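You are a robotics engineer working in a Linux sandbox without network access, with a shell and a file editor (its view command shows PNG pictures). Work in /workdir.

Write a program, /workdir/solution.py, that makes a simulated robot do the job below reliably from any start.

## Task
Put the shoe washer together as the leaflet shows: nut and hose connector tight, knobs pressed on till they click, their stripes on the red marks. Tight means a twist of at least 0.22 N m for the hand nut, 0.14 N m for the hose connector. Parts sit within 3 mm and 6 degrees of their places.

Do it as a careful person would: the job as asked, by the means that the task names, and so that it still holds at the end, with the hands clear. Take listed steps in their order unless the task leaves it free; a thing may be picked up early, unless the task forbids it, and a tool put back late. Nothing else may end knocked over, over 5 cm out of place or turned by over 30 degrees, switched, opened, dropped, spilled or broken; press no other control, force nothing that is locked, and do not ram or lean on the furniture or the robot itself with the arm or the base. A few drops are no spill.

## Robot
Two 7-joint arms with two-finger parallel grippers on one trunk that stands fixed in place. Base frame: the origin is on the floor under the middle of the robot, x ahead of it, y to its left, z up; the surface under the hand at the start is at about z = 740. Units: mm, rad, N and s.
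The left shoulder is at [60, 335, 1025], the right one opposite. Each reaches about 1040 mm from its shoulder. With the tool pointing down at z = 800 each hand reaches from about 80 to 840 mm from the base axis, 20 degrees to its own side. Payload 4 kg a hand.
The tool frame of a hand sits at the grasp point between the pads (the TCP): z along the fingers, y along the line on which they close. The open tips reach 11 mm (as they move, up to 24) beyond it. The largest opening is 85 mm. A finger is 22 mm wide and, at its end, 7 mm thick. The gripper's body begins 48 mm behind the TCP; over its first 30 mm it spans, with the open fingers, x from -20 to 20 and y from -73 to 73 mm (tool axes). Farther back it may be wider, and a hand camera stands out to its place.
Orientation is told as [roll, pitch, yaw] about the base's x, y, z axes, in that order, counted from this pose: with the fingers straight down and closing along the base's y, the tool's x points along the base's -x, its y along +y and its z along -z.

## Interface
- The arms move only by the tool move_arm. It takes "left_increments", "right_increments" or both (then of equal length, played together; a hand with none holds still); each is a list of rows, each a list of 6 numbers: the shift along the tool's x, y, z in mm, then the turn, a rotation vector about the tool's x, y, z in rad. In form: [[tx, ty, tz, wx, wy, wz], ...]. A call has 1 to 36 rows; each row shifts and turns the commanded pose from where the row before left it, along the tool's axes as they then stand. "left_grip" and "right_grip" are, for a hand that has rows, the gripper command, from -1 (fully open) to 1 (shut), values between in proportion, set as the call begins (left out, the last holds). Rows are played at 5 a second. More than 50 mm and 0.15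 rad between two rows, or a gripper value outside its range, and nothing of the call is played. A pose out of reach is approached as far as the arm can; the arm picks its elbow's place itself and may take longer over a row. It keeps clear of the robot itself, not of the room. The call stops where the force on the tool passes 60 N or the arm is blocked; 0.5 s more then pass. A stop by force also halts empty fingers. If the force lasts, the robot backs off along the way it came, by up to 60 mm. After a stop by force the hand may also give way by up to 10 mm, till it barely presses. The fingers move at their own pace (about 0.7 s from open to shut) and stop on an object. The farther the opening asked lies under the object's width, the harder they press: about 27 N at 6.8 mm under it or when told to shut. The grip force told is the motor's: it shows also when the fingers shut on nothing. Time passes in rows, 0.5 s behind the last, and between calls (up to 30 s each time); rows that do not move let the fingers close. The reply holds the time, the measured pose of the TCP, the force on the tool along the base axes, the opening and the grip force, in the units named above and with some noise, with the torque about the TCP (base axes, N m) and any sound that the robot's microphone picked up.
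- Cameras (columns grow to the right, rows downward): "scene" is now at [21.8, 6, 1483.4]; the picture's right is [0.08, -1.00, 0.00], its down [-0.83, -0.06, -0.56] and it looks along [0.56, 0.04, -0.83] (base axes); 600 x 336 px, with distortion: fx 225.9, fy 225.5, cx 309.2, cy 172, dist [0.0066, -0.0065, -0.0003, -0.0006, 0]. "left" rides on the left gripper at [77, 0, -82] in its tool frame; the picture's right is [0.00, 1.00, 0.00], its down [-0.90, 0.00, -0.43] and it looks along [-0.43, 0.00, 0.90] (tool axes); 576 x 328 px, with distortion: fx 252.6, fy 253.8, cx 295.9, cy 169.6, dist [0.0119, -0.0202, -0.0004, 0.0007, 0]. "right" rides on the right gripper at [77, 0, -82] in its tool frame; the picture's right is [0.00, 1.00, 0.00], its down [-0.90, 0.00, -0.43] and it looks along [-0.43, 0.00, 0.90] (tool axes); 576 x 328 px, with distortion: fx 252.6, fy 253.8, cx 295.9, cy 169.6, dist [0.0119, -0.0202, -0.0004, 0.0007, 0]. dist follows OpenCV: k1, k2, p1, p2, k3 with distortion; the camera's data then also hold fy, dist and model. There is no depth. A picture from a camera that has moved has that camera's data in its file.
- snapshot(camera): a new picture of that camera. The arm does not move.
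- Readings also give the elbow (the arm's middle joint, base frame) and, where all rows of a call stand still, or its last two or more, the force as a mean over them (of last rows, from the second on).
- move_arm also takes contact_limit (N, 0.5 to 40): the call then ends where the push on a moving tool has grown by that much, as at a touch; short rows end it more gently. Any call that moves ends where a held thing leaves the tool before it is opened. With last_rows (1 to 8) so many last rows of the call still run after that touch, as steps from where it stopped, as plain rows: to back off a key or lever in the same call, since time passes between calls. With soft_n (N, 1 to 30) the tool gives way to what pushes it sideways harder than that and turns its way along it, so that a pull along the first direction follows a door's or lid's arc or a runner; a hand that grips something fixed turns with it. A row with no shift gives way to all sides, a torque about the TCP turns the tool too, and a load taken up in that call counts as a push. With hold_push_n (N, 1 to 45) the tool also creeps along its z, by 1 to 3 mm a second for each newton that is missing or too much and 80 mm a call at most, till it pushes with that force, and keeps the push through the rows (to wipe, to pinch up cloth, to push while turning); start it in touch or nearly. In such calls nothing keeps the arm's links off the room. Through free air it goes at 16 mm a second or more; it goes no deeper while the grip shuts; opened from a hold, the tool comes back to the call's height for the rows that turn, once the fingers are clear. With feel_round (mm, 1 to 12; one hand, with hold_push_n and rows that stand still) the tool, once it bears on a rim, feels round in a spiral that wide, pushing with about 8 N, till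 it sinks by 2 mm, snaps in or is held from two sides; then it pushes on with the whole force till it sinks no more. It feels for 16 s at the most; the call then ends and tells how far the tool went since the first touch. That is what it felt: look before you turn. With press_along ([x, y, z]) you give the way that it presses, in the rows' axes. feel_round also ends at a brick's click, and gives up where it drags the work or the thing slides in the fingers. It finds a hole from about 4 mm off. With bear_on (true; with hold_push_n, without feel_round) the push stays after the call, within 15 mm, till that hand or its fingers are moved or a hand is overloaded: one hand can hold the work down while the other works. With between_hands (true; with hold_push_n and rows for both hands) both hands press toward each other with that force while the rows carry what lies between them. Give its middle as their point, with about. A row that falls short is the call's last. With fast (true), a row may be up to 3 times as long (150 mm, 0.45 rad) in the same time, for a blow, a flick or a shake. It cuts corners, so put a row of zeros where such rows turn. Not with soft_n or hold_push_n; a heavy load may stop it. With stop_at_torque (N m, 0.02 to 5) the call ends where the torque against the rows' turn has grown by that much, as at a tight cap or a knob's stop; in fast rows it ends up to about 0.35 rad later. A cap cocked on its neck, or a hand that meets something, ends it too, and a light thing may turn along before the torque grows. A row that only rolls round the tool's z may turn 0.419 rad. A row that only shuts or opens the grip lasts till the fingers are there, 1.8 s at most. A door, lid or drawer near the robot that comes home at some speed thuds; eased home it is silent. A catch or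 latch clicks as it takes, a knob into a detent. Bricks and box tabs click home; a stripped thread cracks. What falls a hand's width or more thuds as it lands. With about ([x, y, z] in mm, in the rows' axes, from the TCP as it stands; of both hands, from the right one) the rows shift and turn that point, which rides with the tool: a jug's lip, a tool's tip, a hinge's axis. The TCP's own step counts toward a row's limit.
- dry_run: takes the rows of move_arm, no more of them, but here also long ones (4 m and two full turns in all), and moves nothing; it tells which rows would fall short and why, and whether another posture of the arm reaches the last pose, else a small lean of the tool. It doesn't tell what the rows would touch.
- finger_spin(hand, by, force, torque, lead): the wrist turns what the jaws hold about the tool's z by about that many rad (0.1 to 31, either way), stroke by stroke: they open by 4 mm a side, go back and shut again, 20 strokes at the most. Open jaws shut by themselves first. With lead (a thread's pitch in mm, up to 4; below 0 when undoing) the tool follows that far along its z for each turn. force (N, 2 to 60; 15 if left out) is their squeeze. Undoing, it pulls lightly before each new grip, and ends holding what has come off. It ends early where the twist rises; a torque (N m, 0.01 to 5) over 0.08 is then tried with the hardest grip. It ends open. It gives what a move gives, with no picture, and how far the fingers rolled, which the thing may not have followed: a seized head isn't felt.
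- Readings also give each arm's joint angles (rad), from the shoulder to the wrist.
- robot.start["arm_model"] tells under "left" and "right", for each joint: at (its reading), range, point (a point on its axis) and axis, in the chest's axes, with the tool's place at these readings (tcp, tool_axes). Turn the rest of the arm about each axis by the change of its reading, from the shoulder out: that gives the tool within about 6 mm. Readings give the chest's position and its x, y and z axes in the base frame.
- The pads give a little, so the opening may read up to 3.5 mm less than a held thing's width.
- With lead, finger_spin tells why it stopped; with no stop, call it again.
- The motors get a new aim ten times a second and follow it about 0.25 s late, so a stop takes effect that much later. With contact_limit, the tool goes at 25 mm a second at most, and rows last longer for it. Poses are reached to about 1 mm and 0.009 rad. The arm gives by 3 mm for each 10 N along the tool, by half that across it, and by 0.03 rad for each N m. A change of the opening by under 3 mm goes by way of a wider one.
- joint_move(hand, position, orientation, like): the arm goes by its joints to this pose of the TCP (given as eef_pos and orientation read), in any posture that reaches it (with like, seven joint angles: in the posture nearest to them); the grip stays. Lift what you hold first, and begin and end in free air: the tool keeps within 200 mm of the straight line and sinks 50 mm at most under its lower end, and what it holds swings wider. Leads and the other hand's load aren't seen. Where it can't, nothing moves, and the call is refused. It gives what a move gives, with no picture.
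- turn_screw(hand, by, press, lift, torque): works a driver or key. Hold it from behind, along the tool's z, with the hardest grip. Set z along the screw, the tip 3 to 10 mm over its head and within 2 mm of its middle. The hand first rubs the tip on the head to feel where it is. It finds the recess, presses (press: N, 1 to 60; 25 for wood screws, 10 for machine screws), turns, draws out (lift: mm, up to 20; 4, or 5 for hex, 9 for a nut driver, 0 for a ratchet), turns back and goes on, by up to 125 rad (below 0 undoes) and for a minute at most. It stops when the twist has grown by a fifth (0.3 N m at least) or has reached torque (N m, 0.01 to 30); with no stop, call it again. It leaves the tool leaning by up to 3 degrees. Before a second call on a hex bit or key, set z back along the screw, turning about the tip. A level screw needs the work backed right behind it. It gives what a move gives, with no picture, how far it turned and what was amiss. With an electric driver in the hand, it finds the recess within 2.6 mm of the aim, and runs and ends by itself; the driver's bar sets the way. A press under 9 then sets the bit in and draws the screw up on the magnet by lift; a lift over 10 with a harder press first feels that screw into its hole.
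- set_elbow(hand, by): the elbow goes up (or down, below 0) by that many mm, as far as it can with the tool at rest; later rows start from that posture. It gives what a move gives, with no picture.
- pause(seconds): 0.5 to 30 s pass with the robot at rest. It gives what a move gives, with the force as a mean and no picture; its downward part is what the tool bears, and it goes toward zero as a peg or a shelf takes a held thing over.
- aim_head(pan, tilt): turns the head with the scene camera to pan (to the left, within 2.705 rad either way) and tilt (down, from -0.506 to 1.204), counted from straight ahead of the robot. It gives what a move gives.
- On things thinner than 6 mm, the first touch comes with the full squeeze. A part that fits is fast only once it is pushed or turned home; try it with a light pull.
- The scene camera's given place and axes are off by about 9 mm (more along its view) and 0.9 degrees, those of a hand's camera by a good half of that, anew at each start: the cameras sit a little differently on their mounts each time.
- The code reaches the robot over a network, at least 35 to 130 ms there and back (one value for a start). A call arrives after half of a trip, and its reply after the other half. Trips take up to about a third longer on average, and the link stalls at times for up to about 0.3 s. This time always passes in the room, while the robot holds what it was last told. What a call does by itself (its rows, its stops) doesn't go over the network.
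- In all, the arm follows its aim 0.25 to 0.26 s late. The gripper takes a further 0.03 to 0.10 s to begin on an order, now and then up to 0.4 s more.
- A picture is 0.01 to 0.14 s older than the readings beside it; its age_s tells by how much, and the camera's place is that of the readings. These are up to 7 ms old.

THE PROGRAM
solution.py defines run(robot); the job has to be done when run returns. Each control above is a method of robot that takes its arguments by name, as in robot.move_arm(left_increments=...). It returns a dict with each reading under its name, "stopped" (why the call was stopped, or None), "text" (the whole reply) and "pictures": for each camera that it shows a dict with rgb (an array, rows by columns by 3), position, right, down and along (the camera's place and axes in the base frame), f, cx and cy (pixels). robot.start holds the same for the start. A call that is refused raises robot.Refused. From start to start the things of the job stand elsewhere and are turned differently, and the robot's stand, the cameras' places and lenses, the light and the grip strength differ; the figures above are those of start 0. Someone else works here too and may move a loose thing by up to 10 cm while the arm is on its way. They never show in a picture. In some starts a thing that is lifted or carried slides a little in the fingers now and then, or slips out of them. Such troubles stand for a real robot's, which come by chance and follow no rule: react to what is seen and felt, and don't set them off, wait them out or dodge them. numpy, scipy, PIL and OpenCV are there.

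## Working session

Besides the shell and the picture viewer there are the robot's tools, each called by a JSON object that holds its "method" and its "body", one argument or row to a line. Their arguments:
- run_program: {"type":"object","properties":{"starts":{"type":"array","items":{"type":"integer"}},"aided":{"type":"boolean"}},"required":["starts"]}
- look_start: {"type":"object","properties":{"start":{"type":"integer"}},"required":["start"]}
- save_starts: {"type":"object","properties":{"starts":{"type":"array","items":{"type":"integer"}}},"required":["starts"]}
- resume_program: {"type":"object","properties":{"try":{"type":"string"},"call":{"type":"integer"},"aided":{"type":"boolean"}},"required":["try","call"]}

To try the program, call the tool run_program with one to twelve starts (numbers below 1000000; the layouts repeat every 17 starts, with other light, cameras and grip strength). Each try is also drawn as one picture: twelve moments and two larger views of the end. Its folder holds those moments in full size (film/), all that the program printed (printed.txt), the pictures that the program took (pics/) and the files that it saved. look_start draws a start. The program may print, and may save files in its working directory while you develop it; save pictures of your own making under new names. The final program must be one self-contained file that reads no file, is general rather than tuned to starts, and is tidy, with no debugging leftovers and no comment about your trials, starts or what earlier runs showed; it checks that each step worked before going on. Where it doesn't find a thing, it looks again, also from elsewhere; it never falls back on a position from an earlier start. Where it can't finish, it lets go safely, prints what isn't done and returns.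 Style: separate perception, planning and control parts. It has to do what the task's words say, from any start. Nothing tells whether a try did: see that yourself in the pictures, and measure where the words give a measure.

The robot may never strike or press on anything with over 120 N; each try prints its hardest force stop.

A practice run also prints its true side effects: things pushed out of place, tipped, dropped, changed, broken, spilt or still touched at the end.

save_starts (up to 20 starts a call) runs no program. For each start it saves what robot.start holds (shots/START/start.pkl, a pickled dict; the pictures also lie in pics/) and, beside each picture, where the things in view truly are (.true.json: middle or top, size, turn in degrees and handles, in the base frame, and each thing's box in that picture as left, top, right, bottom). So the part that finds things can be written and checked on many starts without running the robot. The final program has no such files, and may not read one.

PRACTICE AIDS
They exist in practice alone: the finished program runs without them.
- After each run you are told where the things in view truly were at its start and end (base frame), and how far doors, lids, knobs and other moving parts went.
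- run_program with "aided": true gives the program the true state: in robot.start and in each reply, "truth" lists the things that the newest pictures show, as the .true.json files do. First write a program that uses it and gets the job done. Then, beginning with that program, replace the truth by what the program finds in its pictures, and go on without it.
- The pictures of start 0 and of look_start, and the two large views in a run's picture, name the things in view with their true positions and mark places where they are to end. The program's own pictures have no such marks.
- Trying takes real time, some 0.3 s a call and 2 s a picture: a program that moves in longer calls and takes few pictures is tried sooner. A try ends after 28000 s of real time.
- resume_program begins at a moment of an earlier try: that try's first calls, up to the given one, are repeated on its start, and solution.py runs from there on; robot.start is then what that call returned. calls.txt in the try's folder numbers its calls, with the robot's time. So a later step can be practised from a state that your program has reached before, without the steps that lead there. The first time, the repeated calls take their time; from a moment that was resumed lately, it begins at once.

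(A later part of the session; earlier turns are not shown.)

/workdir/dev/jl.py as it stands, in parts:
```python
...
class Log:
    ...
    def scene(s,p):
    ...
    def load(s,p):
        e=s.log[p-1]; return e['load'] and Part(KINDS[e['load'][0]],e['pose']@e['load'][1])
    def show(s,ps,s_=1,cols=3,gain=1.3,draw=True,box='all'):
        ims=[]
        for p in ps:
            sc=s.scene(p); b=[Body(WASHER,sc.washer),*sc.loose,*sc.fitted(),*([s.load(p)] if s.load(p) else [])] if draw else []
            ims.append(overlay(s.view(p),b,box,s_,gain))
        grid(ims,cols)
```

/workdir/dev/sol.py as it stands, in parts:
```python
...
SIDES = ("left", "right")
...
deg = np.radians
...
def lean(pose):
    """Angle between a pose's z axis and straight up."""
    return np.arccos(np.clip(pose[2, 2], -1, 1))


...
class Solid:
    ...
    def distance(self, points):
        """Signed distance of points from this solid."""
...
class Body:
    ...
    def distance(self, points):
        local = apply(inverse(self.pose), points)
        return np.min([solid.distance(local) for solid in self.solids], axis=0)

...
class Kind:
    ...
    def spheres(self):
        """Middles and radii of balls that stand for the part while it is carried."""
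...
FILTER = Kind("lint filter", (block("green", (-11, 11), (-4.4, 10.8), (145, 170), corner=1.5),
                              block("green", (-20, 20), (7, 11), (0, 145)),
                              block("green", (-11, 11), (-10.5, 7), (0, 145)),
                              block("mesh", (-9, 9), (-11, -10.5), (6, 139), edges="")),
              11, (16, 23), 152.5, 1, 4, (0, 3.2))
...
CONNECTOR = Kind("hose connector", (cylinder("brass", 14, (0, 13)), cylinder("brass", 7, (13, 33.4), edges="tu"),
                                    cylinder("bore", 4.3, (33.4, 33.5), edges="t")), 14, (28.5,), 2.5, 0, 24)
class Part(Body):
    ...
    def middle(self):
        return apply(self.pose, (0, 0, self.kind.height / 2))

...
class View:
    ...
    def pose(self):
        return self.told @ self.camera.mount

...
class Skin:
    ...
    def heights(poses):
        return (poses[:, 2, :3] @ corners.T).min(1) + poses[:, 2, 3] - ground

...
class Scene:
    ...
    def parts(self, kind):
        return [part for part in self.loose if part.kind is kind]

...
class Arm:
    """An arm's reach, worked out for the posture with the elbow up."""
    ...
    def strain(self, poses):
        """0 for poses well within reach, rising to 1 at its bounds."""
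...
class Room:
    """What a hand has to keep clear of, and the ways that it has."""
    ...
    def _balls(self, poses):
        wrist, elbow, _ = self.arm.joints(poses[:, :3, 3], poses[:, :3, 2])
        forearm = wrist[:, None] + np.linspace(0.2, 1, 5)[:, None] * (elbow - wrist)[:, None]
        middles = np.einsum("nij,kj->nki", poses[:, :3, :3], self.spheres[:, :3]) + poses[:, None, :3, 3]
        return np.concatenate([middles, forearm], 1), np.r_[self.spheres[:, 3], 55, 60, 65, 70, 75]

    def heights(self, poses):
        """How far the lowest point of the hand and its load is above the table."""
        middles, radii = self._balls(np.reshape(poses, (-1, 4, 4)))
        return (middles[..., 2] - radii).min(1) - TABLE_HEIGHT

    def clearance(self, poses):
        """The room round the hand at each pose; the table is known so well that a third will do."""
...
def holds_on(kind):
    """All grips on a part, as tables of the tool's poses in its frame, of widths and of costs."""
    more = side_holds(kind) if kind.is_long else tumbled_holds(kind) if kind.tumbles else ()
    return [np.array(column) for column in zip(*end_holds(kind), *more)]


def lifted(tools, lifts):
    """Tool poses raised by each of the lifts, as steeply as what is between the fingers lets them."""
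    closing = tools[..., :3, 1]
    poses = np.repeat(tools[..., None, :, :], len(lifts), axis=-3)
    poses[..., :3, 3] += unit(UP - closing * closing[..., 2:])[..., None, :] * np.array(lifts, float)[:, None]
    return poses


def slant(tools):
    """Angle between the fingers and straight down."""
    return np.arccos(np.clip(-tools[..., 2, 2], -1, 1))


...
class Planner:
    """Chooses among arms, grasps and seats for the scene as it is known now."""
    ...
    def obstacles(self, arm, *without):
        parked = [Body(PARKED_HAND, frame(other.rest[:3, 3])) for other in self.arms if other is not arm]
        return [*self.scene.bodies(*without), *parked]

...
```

```bash
cd /workdir; cat dev/jl.py dev/h6.py dev/x_tumble.py dev/mk.py dev/debug.py build.py dev/lg.sh dev/k2.py
```

```text
from ds import *
def rdir(run,start=None): return glob.glob(f'/workdir/runs/{int(run):03d}_start{"*" if start is None else start}')[0]
class Log:
    def __init__(s,run,start=None):
        s.d=rdir(run,start); s.log=pickle.load(open(s.d+'/log.pkl','rb'))
        s.fs=[f for f in sorted(glob.glob(s.d+'/pics/*.json'),key=lambda f:int(f.split('/')[-1].split('_')[0])) if '/000_' not in f and 'true' not in f]
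        s.fs=s.fs[len(s.fs)-len(s.log):] if len(s.fs)>len(s.log) else s.fs
    def view(s,p,cam=None):
        """p counts from 1, as in the notes"""
        e=s.log[p-1]; f=s.fs[p-1]; pic=json.load(open(f)); pic['rgb']=cv2.imread(f[:-4]+'png')[:,:,::-1].copy()
        v=View(pic,cam or Camera(*e['camera']),e['pose'],[Body(finger_solids(round(e['opening'])),e['pose'])]); v.name=f"{p}{e['side'][0]} {e['tag']}"; v.side=e['side']; v.tool=e['pose']; return v
    def views(s,ps,at=None):
        """with the cameras as they were at picture `at`"""
        cams={}
        for e in s.log[:at or max(ps)]: cams[e['side']]=Camera(*e['camera'])
        return [s.view(p,cams[s.log[p-1]['side']]) for p in ps]
    def scene(s,p):
        e=s.log[p-1]; sc=Scene(e['washer'])
        if e['table'] is not None:
            sc.table=Body(TABLE,e['table']); sc.furniture=[Body(k,q) for k,q in zip((WALL,SHEET,STAND,RACK,RACK),e['furniture'])]
        sc.loose=[Part(KINDS[k],q) for k,q in e['loose']]
        for k,q in e['fitted']:
            loc=inverse(e['washer'])@q
            seat=min((t for t in sc.vacant() if t.kind is KINDS[k]),key=lambda t:norm((t.pose-loc)[:3,3])); sc.filled[seat]=loc
        return sc
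    def load(s,p):
        e=s.log[p-1]; return e['load'] and Part(KINDS[e['load'][0]],e['pose']@e['load'][1])
    def show(s,ps,s_=1,cols=3,gain=1.3,draw=True,box='all'):
        ims=[]
        for p in ps:
            sc=s.scene(p); b=[Body(WASHER,sc.washer),*sc.loose,*sc.fitted(),*([s.load(p)] if s.load(p) else [])] if draw else []
            ims.append(overlay(s.view(p),b,box,s_,gain))
        grid(ims,cols)
from ds import *
import sys
rng=np.random.default_rng(int(sys.argv[1])); N=int(sys.argv[2]); names=sys.argv[3].split(','); tilts=[float(x) for x in sys.argv[4].split(',')]
for it in range(N):
    n=int(rng.integers(17)); vs,W,table,F,parts=world(n); st=pickle.load(open(f'/workdir/shots/{n}/start.pkl','rb'))
    sc=Scene(W); sc.table,sc.furniture,sc.loose=table,F,parts; arms=[Arm(s,st) for s in SIDES]; P=Planner(sc,arms)
    kind=[k for nm,k in KINDS.items() if names[it%len(names)] in nm][0]; tilt=deg(tilts[rng.integers(len(tilts))])
    step=[s for s in sc.steps if s[0].kind is kind][-1]
    for s in sc.steps[:sc.steps.index(step)]:
        for seat in s:
            sc.filled[seat]=seat.pose
            if sc.parts(seat.kind): sc.loose.remove(sc.parts(seat.kind)[0])
    if not sc.parts(kind): continue
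    origin=sc.parts(kind)[0].middle
    for p in sc.parts(kind): sc.loose.remove(p)
    for k in range(200):
        c=origin+rng.uniform(0,1)*((W@step[0].pose)[:3,3]-origin)+rng.normal(0,35,3)
        A=turn(z=rng.uniform(0,6.3))@turn(y=tilt)@turn(z=rng.integers(4)*np.pi/2 if kind in (CUP,NUT) or kind.is_long else rng.uniform(0,6.3))@shift(z=-kind.height/2); A=raised(A,-Part(kind,A).bounds[0][2])
        part=Part(kind,shift(c[0],c[1],740)@A)
        d=min(b.distance(part.corners()).min() for b in sc.bodies()); dw=Body(WASHER_HULL,W).distance(part.corners()).min()
        if d>0: break
    sc.loose.append(part); holds,widths,_=holds_on(kind); tools=part.pose@holds; best=[]
    for arm in arms:
        ways=lifted(tools,(0,12,25,42,64,90)); strain=arm.strain(ways).max(1); able=np.flatnonzero((strain<0.9)&(slant(tools)<deg(60)))
        for w in np.unique(widths[able]):
            a=able[widths[able]==w]; a=a[Room(arm,[],w).heights(tools[a])>1]
            if not len(a): continue
            B=P.obstacles(arm,part); r=Room(arm,B,w+11).clearance(ways[a]).min(1); i=a[r.argmax()]
            who=min(B,key=lambda b:Room(arm,[b],w+11).clearance(ways[i]).min()); Rm=Room(arm,[who],w+11); m,rad=Rm._balls(ways[i]); dd=who.distance(m)-rad; li,bi=np.unravel_index(dd.argmin(),dd.shape)
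            best.append((round(float(r.max()),1),arm.side,float(w),round(np.degrees(slant(tools[i]))),who.kind.name if isinstance(who,Part) else who.solids[0].colour,int(li),Rm.spheres[bi].round().tolist() if bi<len(Rm.spheres) else 'forearm'))
    b=max(best) if best else None
    if b is None or b[0]<=1.5: print(n,kind.name[:6],round(np.degrees(tilt)),part.middle[:2].round(),f'gap{d:.0f}/{dw:.0f}',b,flush=True)
def _tip(job, part, tilts):
    kind, P = part.kind, job.planner
    for tilt in tilts:
        for attempt in range(5):
            if abs(lean(part.pose) - tilt) < 0.5: break
            plans = sorted((p for arm in P.arms for p in P.plans([part], P.resting_places(arm, part, tilt), [arm])), key=lambda p: p.cost)
            if not plans or plans[0].cost > 4:
                plans = P._relays([part], round(lean(part.pose) / LYING) * LYING, partial(P._ways_to_tip, tilt), 4) + plans
            note("HARNESS tip " + kind.name, part.pose, tilt=tilt, plans=len(plans))
            try:
                hand, plan = job.approach(plans)
                view = hand.look(); keep(job, hand, "hover")
                if not job.scene.confirm(part, view): job.inspect(part); raise Setback("moved")
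                hand, plan = job.approach(P.plans([part], [plan.seat], [hand.arm], plan.tool) + [plan])
                P.refused.append(plan)
                job.grasp(hand, plan); hand.rise(70)
                if not job.put_in(hand, [plan.seat]): raise Setback("harness")
                P.refused.clear()
            except Setback as s:
                print("harness setback", s); job.recover()
            if part not in job.scene.loose: part = job.scene.parts(kind)[-1]
            job.inspect(part)
            if part not in job.scene.loose: part = job.scene.parts(kind)[-1]
    if part in job.scene.loose: job.scene.loose.remove(part)
    job.search(part.middle)
def run(robot):
    CAP[0] = 3500
    job = Job(robot); job.get_bearings(); sc = job.scene; Q = np.pi / 2
    x = robot.start["left_eef_pos"][0]
    try:
        if abs(x - 427.4) < 1:
            a, b = sc.parts(KNOB); _tip(job, a, [Q, 2 * Q]); _tip(job, b, [Q]); _tip(job, sc.parts(CUP)[0], [Q]); _tip(job, sc.parts(CONNECTOR)[0], [Q])
            steps = sc.steps[-3:]
        else:
            _tip(job, sc.parts(NUT)[0], [Q, 2 * Q]); _tip(job, sc.parts(CUP)[0], [Q, 2 * Q]); _tip(job, sc.parts(SPACER)[0], [Q])
            steps = [*sc.steps[:7], sc.steps[-2]]
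        note("HARNESS DONE")
        for step in steps: job.fill(step)
    except (Unfinished, Setback, robot.Refused) as reason:
        print(f"Stopping: {reason}.")
    job.withdraw()
    print("\n" * 3 + "." * 1500)
import pickle,sys
log=pickle.load(open('/workdir/runs/023_start222/log.pkl','rb'))[:94]
keep=[i for s in('left','right') for i in [max(j for j,x in enumerate(log) if x['side']==s)]]
log=[x if i in keep else {'side':''} for i,x in enumerate(log)]
st=pickle.load(open('/workdir/shots/0/start.pkl','rb'))
open('/tmp/x.py','w').write(f"_LOG={pickle.dumps(log)!r}\n_START={pickle.dumps({'arm_model':st['arm_model']})!r}\n_MODE={sys.argv[1]!r}\n"+open('/workdir/dev/x_knob.py').read())
import pickle as _pickle, time as _time
CLOCK=[0.0,0,0,None]; CAP=[3000]; VIEWLOG=[]; SKIPPED=[]; _T0=_time.time()
def _f(v):
    if isinstance(v,(float,np.floating)): return f'{v:.2f}'
    if isinstance(v,np.ndarray) or isinstance(v,(list,tuple)): return '['+' '.join(_f(x) for x in v)+']'
    return str(v)
def note(tag,pose=None,**kw):
    p='' if pose is None else f'@{np.round(pose[:3,3],1).tolist()} yaw {np.degrees(heading(pose)):.1f} lean {np.degrees(lean(pose)):.0f}'
    print(f't{CLOCK[0]:.0f} r{_time.time()-_T0:.0f} c{CLOCK[1]} p{CLOCK[2]}',tag,p,' '.join(f'{k}={_f(v)}' for k,v in kw.items()),flush=True)
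def keep(job,hand,tag):
    s=job.scene; CLOCK[2]+=1
    VIEWLOG.append(dict(tag=tag,side=hand.side,pose=hand.pose,opening=hand.opening,camera=(hand.camera.mount,hand.camera.cast,hand.camera.level),washer=s.washer,
        table=s.table and s.table.pose,furniture=[b.pose for b in s.furniture],loose=[(p.kind.name,p.pose) for p in s.loose],fitted=[(p.kind.name,p.pose) for p in s.fitted()],
        load=hand.load and (hand.load.kind.name,hand.load.pose),call=CLOCK[1],joints=hand.joints))
    _pickle.dump(VIEWLOG,open('log.pkl','wb'))
import glob,sys,os
os.chdir('/workdir')
parts=[open(f).read().strip('\n') for f in sorted(glob.glob('src/*.py'))]
code='\n\n\n'.join(parts)+'\n'
debug=open('dev/debug.py').read()
open('dev/sol.py','w').write(code+'\n\n'+debug)
extra=''.join('\n\n'+open(f).read() for f in sys.argv[1:] if f[0]!='-')
if '-f' in sys.argv: open('solution.py','w').write(''.join(l.replace(' as refusal:  #NAME',':') for l in code.splitlines(True) if not l.rstrip().endswith('#DEBUG')))
elif '-n' not in sys.argv: open('solution.py','w').write(code+'\n\n'+debug+extra)
#!/bin/bash
grep -v -E "washer  share|dry run|stroke|tighten|again  ${2:+|$2}" /workdir/runs/$1/printed.txt | sed -E 's/ r[0-9]+ c[0-9]+//; s/doubt=\[[^]]*\]//' | cut -c1-${3:-190}
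from jl import *
import sys
def rect(v,W,at,z,half=34,res=0.3,label=''):
    X,Y=np.meshgrid(np.arange(half,-half,-res),np.arange(half,-half,-res),indexing='ij')
    P=apply(W,np.stack([X+at[0],Y+at[1],X*0+z],-1))
    im=np.clip(sample(v.rgb,v.project(P)),0,255)[...,::-1].astype(np.uint8).copy()
    c=int(half/res); cv2.line(im,(c,0),(c,16),(0,255,0),1); cv2.line(im,(c,2*c-30),(c,2*c),(0,255,0),1)
    d=v.eye-apply(W,(*at,z)); cv2.putText(im,f'{label} {v.name} tilt{np.degrees(np.arccos(d[2]/norm(d))):.0f}',(2,2*c-4),0,.4,(0,0,255)); return im
if __name__=='__main__':
    run=int(sys.argv[1]); ims=[]
    for st in sys.argv[2].split(','):
        L=Log(run,int(st)); W=L.log[-1]['washer']; n=len(L.log)
        for sh in SHAFTS:
            def tilt(p):
                d=L.view(p).eye-apply(W,(*sh,CONSOLE_SEAT)); return -d[2]/norm(d)
            p=min((n-2,n-1,n),key=tilt)
            ims.append(rect(L.view(p),W,sh,CONSOLE_SEAT+17.6,label=st))
    grid(ims,4)
```

```bash
cd /workdir; cat src/75_fitting.py; cat dev/ds.py; cat dev/ed.py
```

```text
# ======================================================================================
# Control: putting a held part in
# ======================================================================================

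LINE_UP = 6.0   # a part is lined up this far above its place, which allows for its having slid in the fingers
# Shifts and turns to try in turn when a part meets the rim of its place.
NUDGES = [nudge((x, y, 0, 0, 0, angle)) for x, y, angle in (
    (0, 0, 0), (0.9, 0, 0.05), (-0.9, 0, -0.05), (0, 0.9, -0.05), (0, -0.9, 0.05),
    (1.4, 1.4, 0), (-1.4, -1.4, 0), (-1.4, 1.4, 0), (1.4, -1.4, 0))]


class Site:
    """A held part's way into its seat.  Heights are those of the part above the seat."""

    def __init__(self, hand, washer, placing):
        self.hand, self.seat, self.drop = hand, placing.seat, placing.drop
        self.home, self.hold, self.width = washer @ placing.goal, hand.load.pose, hand.opening
        self.offset = np.eye(4)

    def tool(self, height, offset=None):
        return raised(self.home @ (self.offset if offset is None else offset), height) @ inverse(self.hold)

    @property
    def height(self):
        return (self.hand.pose @ self.hold - self.home)[2, 3]

    @property
    def push(self):
        """The force on the part's underside, in the seat's axes; across a long part the torque tells it best."""
        lever = self.hand.pose[:3, :3] @ self.hold[:3, 3] / 1000
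        return (self.hand.force + 2 * np.cross(self.hand.torque, lever) / (lever @ lever)) / 3 @ self.home[:3, :3]

    def give_way(self, rate):
        """Shifts the way in to the side that the hand is pushed to, by `rate` mm for each N."""
        self.offset = shift(*self.hand.force * (rate, rate, 0) @ self.home[:3, :3]) @ self.offset

    def line_up(self, height, offset):
        """Holds the part at a height over the seat; from lower down it is first drawn straight up."""
        self.offset = offset
        if self.height < height - 3:
            self.hand.go(raised(self.hand.aim, height - self.height), 20)
        self.hand.settle(self.tool(height), self.hold[:3, 3])

    def lower(self, height, force):
        """Lowers the part to a height or till it pushes with a force; True for the latter."""
        touched = self.hand.go(self.tool(height), 12, still=2, touching=True, contact_limit=force)
        note("lower", None, to=height, at=self.height, touched=touched, F=self.hand.force, M=self.hand.torque, off=step_between(self.home, self.hand.pose @ self.hold) * (1, 1, 1, 57, 57, 57))  #DEBUG
        return touched

    def meet(self, height):
        """Lowers the part till it bears lightly on something; True if that is below a height."""
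        return any(self.lower(-8, 3) and self.height < height for _ in range(2))

    def grip_anew(self, height):
        """Lets go of a part that is borne by its seat, and grips it as one that stands at a height."""
        hand, load = self.hand, self.hand.load
        hand.go(self.tool(self.height), touching=True)
        hand.let_go()
        hand.go(self.tool(height), still=1)
        hand.grip(0)
        hand.load = load
        note("gripped anew", None, at=self.height, w=hand.opening, F=hand.force)  #DEBUG


def slide_on(site):
    """Threads a part on the spindle and takes it down as far as the hand can go."""
    square = SPINDLE_TOP - site.seat.pose[2, 3]
    turns = [turn(z=angle) for angle in (0.25, -0.25, 0.5, -0.5, 0.78)] if site.seat.kind.symmetry else []
    for offset in (*NUDGES[:5], *turns, *NUDGES[5:]):
        site.line_up(site.seat.entry + LINE_UP, offset)
        for _ in range(4):
            if not site.lower(site.drop - 1, 6) or site.height < site.drop + 3:
                return True
            if site.height > square - 6:
                break
            site.give_way(0.15)
        else:
            return site.height < MOST_DROP
    return False


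def set_in_holder(site):
    """Lowers a part into a holder till it stands."""
    for offset in NUDGES:
        site.line_up(site.seat.entry + LINE_UP, offset)
        if site.meet(site.seat.entry - 4):
            return True
    return False


def set_on_table(site):
    site.line_up(15, np.eye(4))
    site.lower(-10, 3)
    return True


def press_on(site):
    """Presses a knob on its shaft till it clicks, or else holds against a light pull."""
    hand = site.hand

    def clicked():
        return "snap" in hand.heard or "click" in hand.heard

    for offset in NUDGES:
        site.line_up(site.seat.entry + LINE_UP, offset @ turn(z=-heading(offset)))
        hand.heard = ""
        site.lower(-3, 9)
        if site.height > 7 and not clicked():
            continue
        for _ in range(3):
            if not clicked() and site.height < -1.5:    # it has ridden up in the fingers
                site.grip_anew(2)
            if not clicked():
                site.lower(-10, 12)
        pressed = site.height
        hand.go(site.tool(pressed), touching=True)
        if clicked():
            return True
        if hand.go(site.tool(pressed + 5), 3, touching=True, contact_limit=2.5) and site.height < pressed + 3:
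            return True
    return False


def rail_offset(kind, out, along, skew, lead):
    """A plate shifted outward and along the wall, and turned off it about its leading edge."""
    edge = shift(-20 * lead, kind.solids[1].middle[1])
    return shift(-along * lead, out) @ edge @ turn(z=-skew * lead) @ inverse(edge)


def lay_against_rail(site, height, lead, more):
    """Swings a plate over a rail's lips, edge first, till it bears lightly on the slot's back and side.

    Gives how much farther out than expected the back was felt, or None if it wasn't.
    """
    hand, kind = site.hand, site.seat.kind
    way = ((-2, -2.5 - more, 0.21), (0.5, -2.5 - more, 0.21), (0.5, -0.5, 0.21), (0.5, 1.8 + more, 0.21),
           (0.5, 1.8 + more, 0.14), (1, 1.8 + more, 0.07), (1, 1.8 + more, 0), (2, 1.5 + more, 0))
    hand.follow([site.tool(height, rail_offset(kind, *step, lead)) for step in way], still=2, touching=True)
    out, felt = 2.0, False
    for _ in range(3):
        inward = -site.push[1]
        felt = felt or inward > 0.3
        note("laid", None, out=out, push=site.push, F=hand.force, M=hand.torque)  #DEBUG
        if 0.5 < inward < 2.2:
            break
        out += 1.5 if inward < 1 else -1.0
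        hand.go(site.tool(height, rail_offset(kind, out, 1.5 + more, 0, lead)), still=2, touching=True)
    site.offset = rail_offset(kind, out - 0.5, 1 + more, 0, lead)
    return out - 2 if felt else None


def held_by_lips(site):
    """Tries with a light pull toward the spindle whether a plate that is down in a rail is behind its lips."""
    hand, height = site.hand, site.height
    hand.go(site.tool(height + 3), still=1, touching=True)
    held = hand.go(site.tool(height + 3, shift(y=-5.5) @ site.offset), 0.7, touching=True, contact_limit=2)
    note("pull", None, held=held, F=hand.force @ site.home[:3, :3], off=step_between(site.home, hand.pose @ site.hold)[:3], start=site.offset[:2, 3])  #DEBUG
    hand.go(site.tool(height), still=1, touching=True)
    return held


def slot_in(site):
    """Slides a plate into its rail.

    The slot has next to no play, but its back and sides stand higher than its lips.  So the plate is
    brought over the lips, laid against back and side, and only then lowered.
    """
    gate = RAIL_TOP - 2.3 - RAIL_FOOT
    for lead, more in ((1, 0), (-1, 1.5), (1, 1.5), (-1, 0.8)):
        site.line_up(gate + 10, rail_offset(site.seat.kind, -4 - more, -2.5 - more, 0.21, lead))
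        if site.lower(gate, 3):
            gate = site.height + 3 if more else gate    # on the lips already: it has slid in the fingers
            continue
        farther = lay_against_rail(site, gate, lead, more)
        if farther is None:     # it has tipped in the fingers
            return False
        if site.lower(gate - 11, 5):
            continue
        site.offset = shift(y=farther / 2)
        if site.lower(gate - 35, 6) or site.push[1] < -3.3:
            continue
        for _ in range(4):
            site.offset = site.offset @ turn(z=0.1 * site.hand.torque[2])
            if not site.lower(-3, 7) or site.height < 7:
                return (site.height < 3 or site.meet(7)) and held_by_lips(site)
            site.give_way(0.12)
    return False


class Thread:
    """Turns a part on a thread, stroke by stroke, about the upright through it."""

    def __init__(self, site, room):
        self.site, self.hand = site, site.hand
        self.height, self.angle = max(site.height - 0.5, 0), 0.0
        self.low, self.high = (self._free_angle(room, way) for way in (-1, 1))

    def tool(self, angle, height):
        return self.site.tool(height, self.site.offset @ turn(z=angle))

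    def _free_angle(self, room, way):
        """How far the hand can turn one way, with the part both up and down."""
        angles = way * np.arange(0.1, 2.5, 0.1)
        poses = np.array([[self.tool(angle, height) for height in (self.height, 0)] for angle in angles])
        rolls = room.arm.roll(poses[:, 0])
        free = (room.arm.strain(poses).max(1) < 0.9) & (room.clearance(poses).min(1) > 1)
        free &= abs(np.diff(rolls, prepend=room.arm.roll(self.tool(0, 0)))) < 1
        count = int(np.cumprod(free).sum())
        while count > 4 and not self.hand.can_follow(poses[:count, 0]):
            count = count * 2 // 3
        return angles[max(count, 4) - 1]

    def _turn_to(self, end, pace, lead, **options):
        """Turns by `pace` a row and sinks by `lead` a turn; True if a limit stopped it."""
        def height(angle):
            return max(0, self.height + lead * (angle - self.angle) / (2 * np.pi))

        angles = np.linspace(self.angle, end, int(abs(end - self.angle) / pace) + 2)[1:]
        stopped = self.hand.follow([self.tool(angle, height(angle)) for angle in angles], touching=True, **options)
        if stopped:
            middle = (self.angle + end) / 2
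            end = middle + heading(self.hand.pose @ inverse(self.tool(middle, 0)))
        self.height, self.angle = height(end), end
        return stopped

    def twist(self):
        """The twist with which the part resists being turned home, in N m."""
        arm = (self.hand.pose - self.site.home)[:3, 3] / 1000
        return (self.hand.torque + np.cross(arm, self.hand.force))[2]

    def stroke(self):
        """Turns to the end of the hand's range; True if the part began to resist."""
        return self._turn_to(self.low, 0.14, self.site.seat.lead, stop_at_torque=0.1)

    def regrip(self):
        """Lets go, turns back by whole facets of the part, and grips again."""
        facet = 2 * np.pi / self.site.seat.kind.facets
        self.site.give_way(0.1)
        self.hand.let_go()
        self._turn_to(self.angle + max((self.high - self.angle) // facet, 1) * facet, 0.3, 0, still=1, fast=True)
        self.hand.aim = self.hand.pose
        self.hand.go(self.tool(self.angle, self.height))
        self.hand.grip(0)

    def tighten(self):
        """Turns on by small steps; True once the twist that is wanted is reached."""
        seat, twist = self.site.seat, 0.0
        while self.angle > self.low - 0.05:
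            self._turn_to(self.angle - (0.1 if twist < 0.5 * seat.twist else 0.05), 0.14, seat.lead, still=1)
            twist = self.twist()
            note("tighten", None, angle=self.angle, z=self.site.height, twist=twist, F=self.hand.force)  #DEBUG
            if seat.twist < twist < seat.twist + 0.08:
                self.hand.follow([], still=1, touching=True)
                twist = (twist + self.twist()) / 2
                note("again", None, twist=twist)  #DEBUG
            if twist > seat.twist:
                return True
            if twist < 0.06:
                break
        return False


def screw_home(site, room):
    """Turns a part that is on its thread till it is tight; True if it got so."""
    hand = site.hand
    thread, hand.load = Thread(site, room), None
    left = 2 * np.pi * (2 + 1.5 * site.seat.travel / site.seat.lead)
    note("thread", None, low=thread.low, high=thread.high, height=thread.height)  #DEBUG
    while left > 0 and hand.opening > site.width - 6:
        start = thread.angle
        resisted = thread.stroke()
        note("stroke", None, resisted=resisted, angle=thread.angle, height=thread.height, z=site.height, F=hand.force, M=hand.torque, w=hand.opening)  #DEBUG
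        if resisted and thread.tighten():
            return True
        left -= max(start - thread.angle, 0.5)
        if thread.angle < thread.low + 0.3:
            thread.regrip()
    return False


def set_on_thread(site):
    """Lowers a part over its stud till it bears on the thread."""
    for offset in NUDGES:
        site.line_up(site.seat.entry + LINE_UP, offset)
        if site.meet(site.seat.entry - 2.5):
            return True
    return False


FITTINGS = {"slide": slide_on, "screw": set_on_thread, "rail": slot_in, "click": press_on, "set": set_in_holder,
            "rest": set_on_table}
from dv import *
import re
def sdir(n): return glob.glob(f'/workdir/runs/01[01]_start{n}')[0]
def survey(n):
    cams={c:Camera() for c in ('left','right','scene')}; log=pickle.load(open(sdir(n)+'/log.pkl','rb')); out=[]
    fs=[f for f in sorted(glob.glob(sdir(n)+'/pics/*.json')) if '/000_' not in f and 'true' not in f]
    for f,(tag,side,pose,opening,told) in zip(fs,log):
        p=json.load(open(f)); p['rgb']=cv2.imread(f[:-4]+'png')[:,:,::-1].copy()
        v=View(p,cams[side],pose,[Body(finger_solids(round(opening)),pose)]); v.name=f'{len(out)}{side[0]}'; v.side=side; v.tag=tag; v.tool=pose; out.append(v)
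    return out,cams
def truth(n):
    T=[]
    for c in ('scene','left','right'):
        for t in json.load(open(f'/workdir/shots/{n}/pics/000_{c}.true.json'))['things']:
            if not any(u['name']==t['name'] and u['centre']==t['centre'] for u in T): T.append(t)
    return T
def washer_truth(n):
    T=[t for t in truth(n) if t['name']=='shoe washer'][0]; a=deg(T['yaw']+90)
    return frame((T['centre'][0]-31.5*np.cos(a),T['centre'][1]-31.5*np.sin(a),740))@turn(z=a)
def show(vs,s=1,cols=3,gain=1.2): grid([overlay(v,[],'all',s,gain) for v in vs],cols)
np.set_printoptions(precision=2,suppress=True,linewidth=200)
def calibrated(n):
    vs,cams=survey(n); W,c=pickle.load(open('/workdir/dev/cal.pkl','rb'))[n]
    for s in SIDES: cams[s].cast,cams[s].mount,cams[s].level=c[s].cast,c[s].mount,c[s].level
    return vs,cams,W
def mosaic(vs,W,z=740,res=1.5,rx=(-330,560),ry=(-750,800),others=()):
    c=W[:3,3]; X,Y=np.meshgrid(np.arange(rx[1],rx[0],-res),np.arange(ry[1],ry[0],-res),indexing='ij'); P=np.stack([X+c[0],Y+c[1],X*0+z],-1)
    best=np.full(X.shape,1e9); im=np.zeros(X.shape+(3,),np.float32)
    for v in vs:
        px=v.project(P); d=norm((P-v.eye)[...,:2]); ok=v.holds(px)&~((px[...,1]>215)&(abs(px[...,0]-296)>85))&(d<best)
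        im[ok]=sample(v.rgb,px)[ok]; best[ok]=d[ok]
    im=np.clip(255*(np.maximum(im[...,::-1],0)/255)**(1/1.3),0,255).astype(np.uint8).copy()
    T=lambda p:(int(round((ry[1]-(p[1]-c[1]))/res)),int(round((rx[1]-(p[0]-c[0]))/res)))
    for x in range(-300,rx[1],100):
        for y in range(-700,ry[1],100): cv2.circle(im,T(c+(x,y,0)),1,(255,0,255),-1)
        cv2.putText(im,str(x),T(c+(x,ry[1],0)),0,.4,(0,255,255))
    for y in range(-700,ry[1],100): cv2.putText(im,str(y),T(c+(rx[0]+5,y+15,0)),0,.4,(0,255,255))
    return im,T
def starts(n,cams):
    st=pickle.load(open(f'/workdir/shots/{n}/start.pkl','rb'))
    class R: start=st
    out=[]
    for s in SIDES:
        h=Hand(R,s); out.append(View(st['pictures'][s],cams[s],h.pose,[Body(finger_solids(85),h.pose)]))
    return out
def evid(v,colours,s=1):
    pal={'white':(255,255,255),'grey':(128,128,128),'black':(255,0,255),'blue':(255,80,0),'green':(0,255,0),'table':(0,70,0),'pale':(255,255,0),'red':(0,0,255),'pink':(160,120,255),'wood':(0,80,160),'orange':(0,140,255),'yellow':(0,255,255),'brass':(0,200,200)}
    im=np.zeros(v.rgb.shape,np.float32)
    for c in colours: e=v.evidence(c)[...,None]; im=im*(1-e)+e*np.array(pal[c])
    return cv2.resize(im.astype(np.uint8),None,fx=s,fy=s)
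NAMES={'spindle spacer':'spacer'}
def truths(n):
    txt=open(sdir(n)+'/printed.txt').read(); T=truth(n); return T
ORDER=((BRUSH,6),(FILTER,2),(RINGS['black'],1),(RINGS['orange'],1),(RINGS['yellow'],1),(DISC,1),(NUT,1),(CUP,1),(CONNECTOR,1),(KNOB,2),(SPACER,2))
KINDS={k.name:k for k,_ in ORDER}
def world(n):
    vs,cams,W=calibrated(n); table,F=pickle.load(open('/workdir/dev/fur.pkl','rb'))[n][2:]
    parts=[Part(KINDS[k],p) for k,p in pickle.load(open('/workdir/dev/parts.pkl','rb')).get(n,[])]
    return vs,W,table,F,parts
def crops(vs,c,bodies,r=110,size=300,maxn=8):
    c=np.array(c,float); out=[]
    for v in sorted(vs,key=lambda v:norm(v.eye-c)):
        p=v.project(c)
        if v.holds(p,-10) and len(out)<maxn:
            h=int(r*253/norm(v.eye-c)); x,y=p.astype(int); out.append(overlay(v,bodies,(x-h,y-h,x+h,y+h),size=size,gain=1.4))
    return out
def sub(p,a,b,cnt=1):
    p='/workdir/src/'+p; s=open(p).read(); assert a in s,(p,a); open(p,'w').write(s.replace(a,b,cnt))
def between(p,a,b,new):
    p='/workdir/src/'+p; s=open(p).read(); i=s.index(a); j=s.index(b,i) if b else len(s); open(p,'w').write(s[:i]+new+s[j:])
```

```bash
cd /workdir/dev; export OMP_NUM_THREADS=1 OPENBLAS_NUM_THREADS=1; python3 - <<'E'
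from jl import *
L=Log(26,224)
L.show([187,188,216,219],1,2)
sc=L.scene(198); print([(p.kind.name,p.middle.round(),round(np.degrees(lean(p.pose)))) for p in sc.loose]); print([b.pose[:3,3].round() for b in sc.furniture], sc.washer[:3,3])
sc=L.scene(238); print([(p.kind.name,p.middle.round(),round(np.degrees(lean(p.pose)))) for p in sc.loose])
E
```

```text
[('soap cup', array([ 790., -417.,  758.]), 0), ('hose connector', array([ 458., -529.,  757.]), 0), ('knob', array([640., 169., 749.]), 0), ('knob', array([ 381., -389.,  749.]), 0), ('lint filter', array([571., 417., 752.]), 90)]
[array([692.,  51., 740.]), array([823., 386., 745.]), array([823., 386., 740.]), array([553., 361., 740.]), array([ 532., -465.,  740.])] [538.63 -55.57 740.03]
[('lint filter', array([571., 417., 751.]), 90), ('hose connector', array([ 592., -224.,  751.]), 108)]
```

View /workdir/v/a.png

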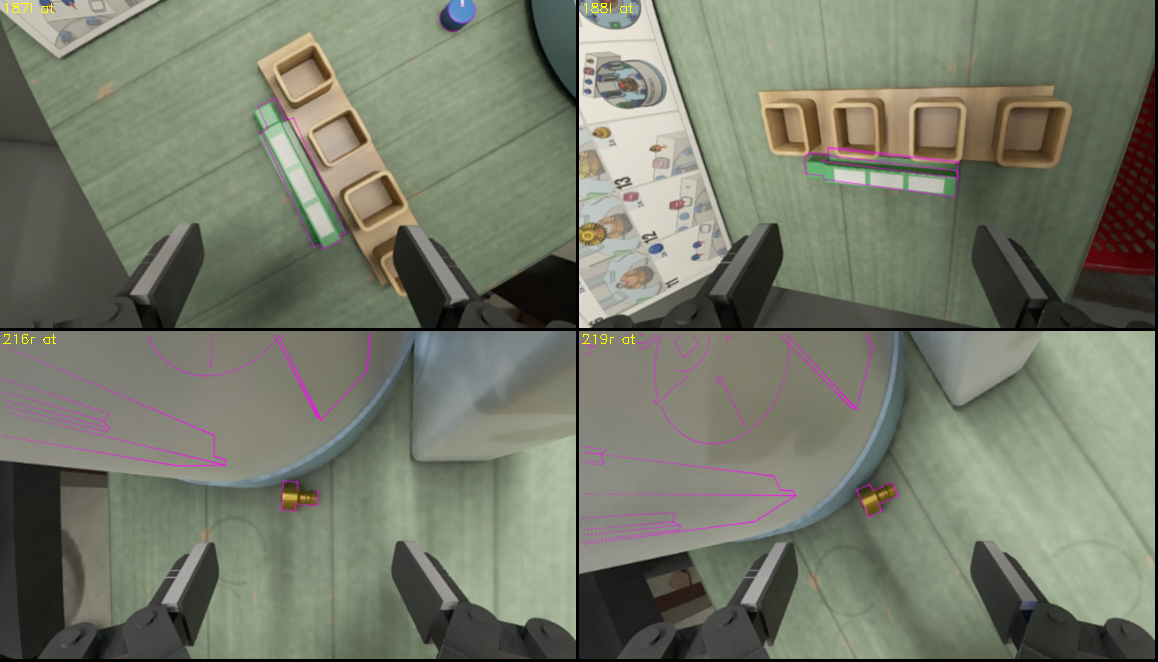

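```bash
cd /workdir/dev; export OMP_NUM_THREADS=1 OPENBLAS_NUM_THREADS=1; cat > p1.py <<'E'
from jl import *
L=Log(26,224); st=pickle.load(open('/workdir/shots/3/start.pkl','rb')); arms=[Arm(s,st) for s in SIDES]
for p,kind in ((198,FILTER),(238,CONNECTOR)):
    sc=L.scene(p); P=Planner(sc,arms); part=sc.parts(kind)[0]
    holds,widths,_=holds_on(kind); tools=part.pose@holds
    for arm in arms:
        ways=lifted(tools,(0,12,25,42,64,90)); strain=arm.strain(ways).max(1); able=np.flatnonzero((strain<0.9)&(slant(tools)<deg(60)))
        out=[]
        for i in able:
            w=widths[i]
            if Room(arm,[],w).heights(tools[i])[0]<=1: continue
            B=P.obstacles(arm,part)
            r=[Room(arm,B,w+s).clearance(ways[i]).min() for s in (11,6)]
            who=min(B,key=lambda b:Room(arm,[b],w+11).clearance(ways[i]).min()); Rm=Room(arm,[who],w+11); m,rad=Rm._balls(ways[i]); dd=who.distance(m)-rad; li,bi=np.unravel_index(dd.argmin(),dd.shape)
            out.append((round(r[0],1),round(r[1],1),w,round(np.degrees(slant(tools[i]))),who.solids[0].colour,int(li),Rm.spheres[bi].round().tolist() if bi<len(Rm.spheres) else 'forearm'))
        print(kind.name,arm.side,len(able),len(out)); [print('  ',o) for o in sorted(out,reverse=True)[:5]]
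E
python3 p1.py; cat /workdir/runs/026_start224/printed.txt | grep -n -E "Trying|STOP|HEARD|SKIP" | cut -c1-200 | head -50
```

```text
lint filter left 6 6
   (np.float64(-1.9), np.float64(0.6), np.float64(22.0), 2, 'wood', 1, [4.0, 23.0, 3.0, 6.0])
   (np.float64(-2.2), np.float64(0.4), np.float64(22.0), 18, 'wood', 0, [4.0, 23.0, -7.0, 6.0])
   (np.float64(-2.9), np.float64(-0.5), np.float64(22.0), 2, 'wood', 1, [4.0, 23.0, 3.0, 6.0])
   (np.float64(-3.2), np.float64(-0.7), np.float64(22.0), 18, 'wood', 0, [4.0, 23.0, -7.0, 6.0])
   (np.float64(-4.0), np.float64(-1.5), np.float64(22.0), 2, 'wood', 0, [4.0, 23.0, -7.0, 6.0])
lint filter right 0 0
hose connector left 46 2
   (np.float64(-43.6), np.float64(-43.6), np.float64(28.5), 17, 'casing', 0, [0.0, 0.0, -220.0, 52.0])
   (np.float64(-43.6), np.float64(-43.6), np.float64(28.5), 17, 'casing', 0, [0.0, 0.0, -220.0, 52.0])
hose connector right 89 8
   (np.float64(-14.8), np.float64(-12.5), np.float64(28.5), 24, 'casing', 0, [-4.0, -26.0, 12.0, 6.0])
   (np.float64(-16.1), np.float64(-16.1), np.float64(28.5), 15, 'casing', 2, [0.0, -57.0, -76.0, 14.0])
   (np.float64(-18.0), np.float64(-16.8), np.float64(28.5), 18, 'casing', 0, [-4.0, -26.0, 12.0, 6.0])
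   (np.float64(-23.2), np.float64(-23.2), np.float64(28.5), 3, 'casing', 5, [0.0, -28.0, -82.0, 24.0])
   (np.float64(-35.2), np.float64(-35.2), np.float64(28.5), 14, 'casing', 0, [0.0, 0.0, -120.0, 42.0])
140:Trying again: the wall brush left the fingers.
142:t747 r1409 c408 p51 STOP @[432.5, 497.8, 986.6] yaw -85.5 lean 180 text=time: 747.1 left_eef_pos: [432.5, 497.8, 986.6] left_orientation: [0.0, 0.002, 1.649] left_ft_force: [0.2, 0.3, 0.2] left_wr
228:Trying again: the wall brush didn't go in.
230:Trying again: the wall brush left the fingers.
232:t1337 r2229 c784 p138 STOP @[610.4, 245.1, 929.1] yaw -1.7 lean 175 text=time: 1336.8 left_eef_pos: [610.4, 245.1, 929.1] left_orientation: [0.003, -0.087, 3.112] left_ft_force: [-0.4, 0.1, 0.2] l
261:t1475 r2419 c864 p150 STOP @[639.0, -280.5, 989.0] yaw -84.9 lean 166 text=time: 1474.9 left_eef_pos: [379.4, 605.4, 1119.8] left_orientation: [0.0, 0.195, 3.14] left_ft_force: [0.3, 0.2, -0.8] le
262:Trying again: the wall brush left the fingers.
362:Trying again: no lint filter can be gripped.
364:Trying again: no lint filter can be gripped.
366:Trying again: no lint filter can be gripped.
368:Trying again: no lint filter can be gripped.
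370:Trying again: no lint filter can be gripped.
372:Trying again: no lint filter can be gripped.
373:t2020 r3166 c1170 p198 SKIP STEP  
380:t2054 r3208 c1193 p200 HEARD  what=snap
391:t2100 r3263 c1223 p204 HEARD  what=snap
409:t2176 r3331 c1270 p210 HEARD  what=thud
410:t2176 r3331 c1270 p210 STOP @[564.9, -380.8, 1021.4] yaw 55.1 lean 168 text=time: 2175.7 left_eef_pos: [378.6, 606.2, 1120.4] left_orientation: [-0.002, 0.204, -3.141] left_ft_force: [-0.2, 0.4, -
411:Trying again: the hose connector left the fingers.
418:Trying again: no hose connector can be gripped.
421:Trying again: no hose connector can be gripped.
424:Trying again: no hose connector can be gripped.
427:Trying again: no hose connector can be gripped.
428:t2310 r3445 c1354 p238 SKIP STEP  
```

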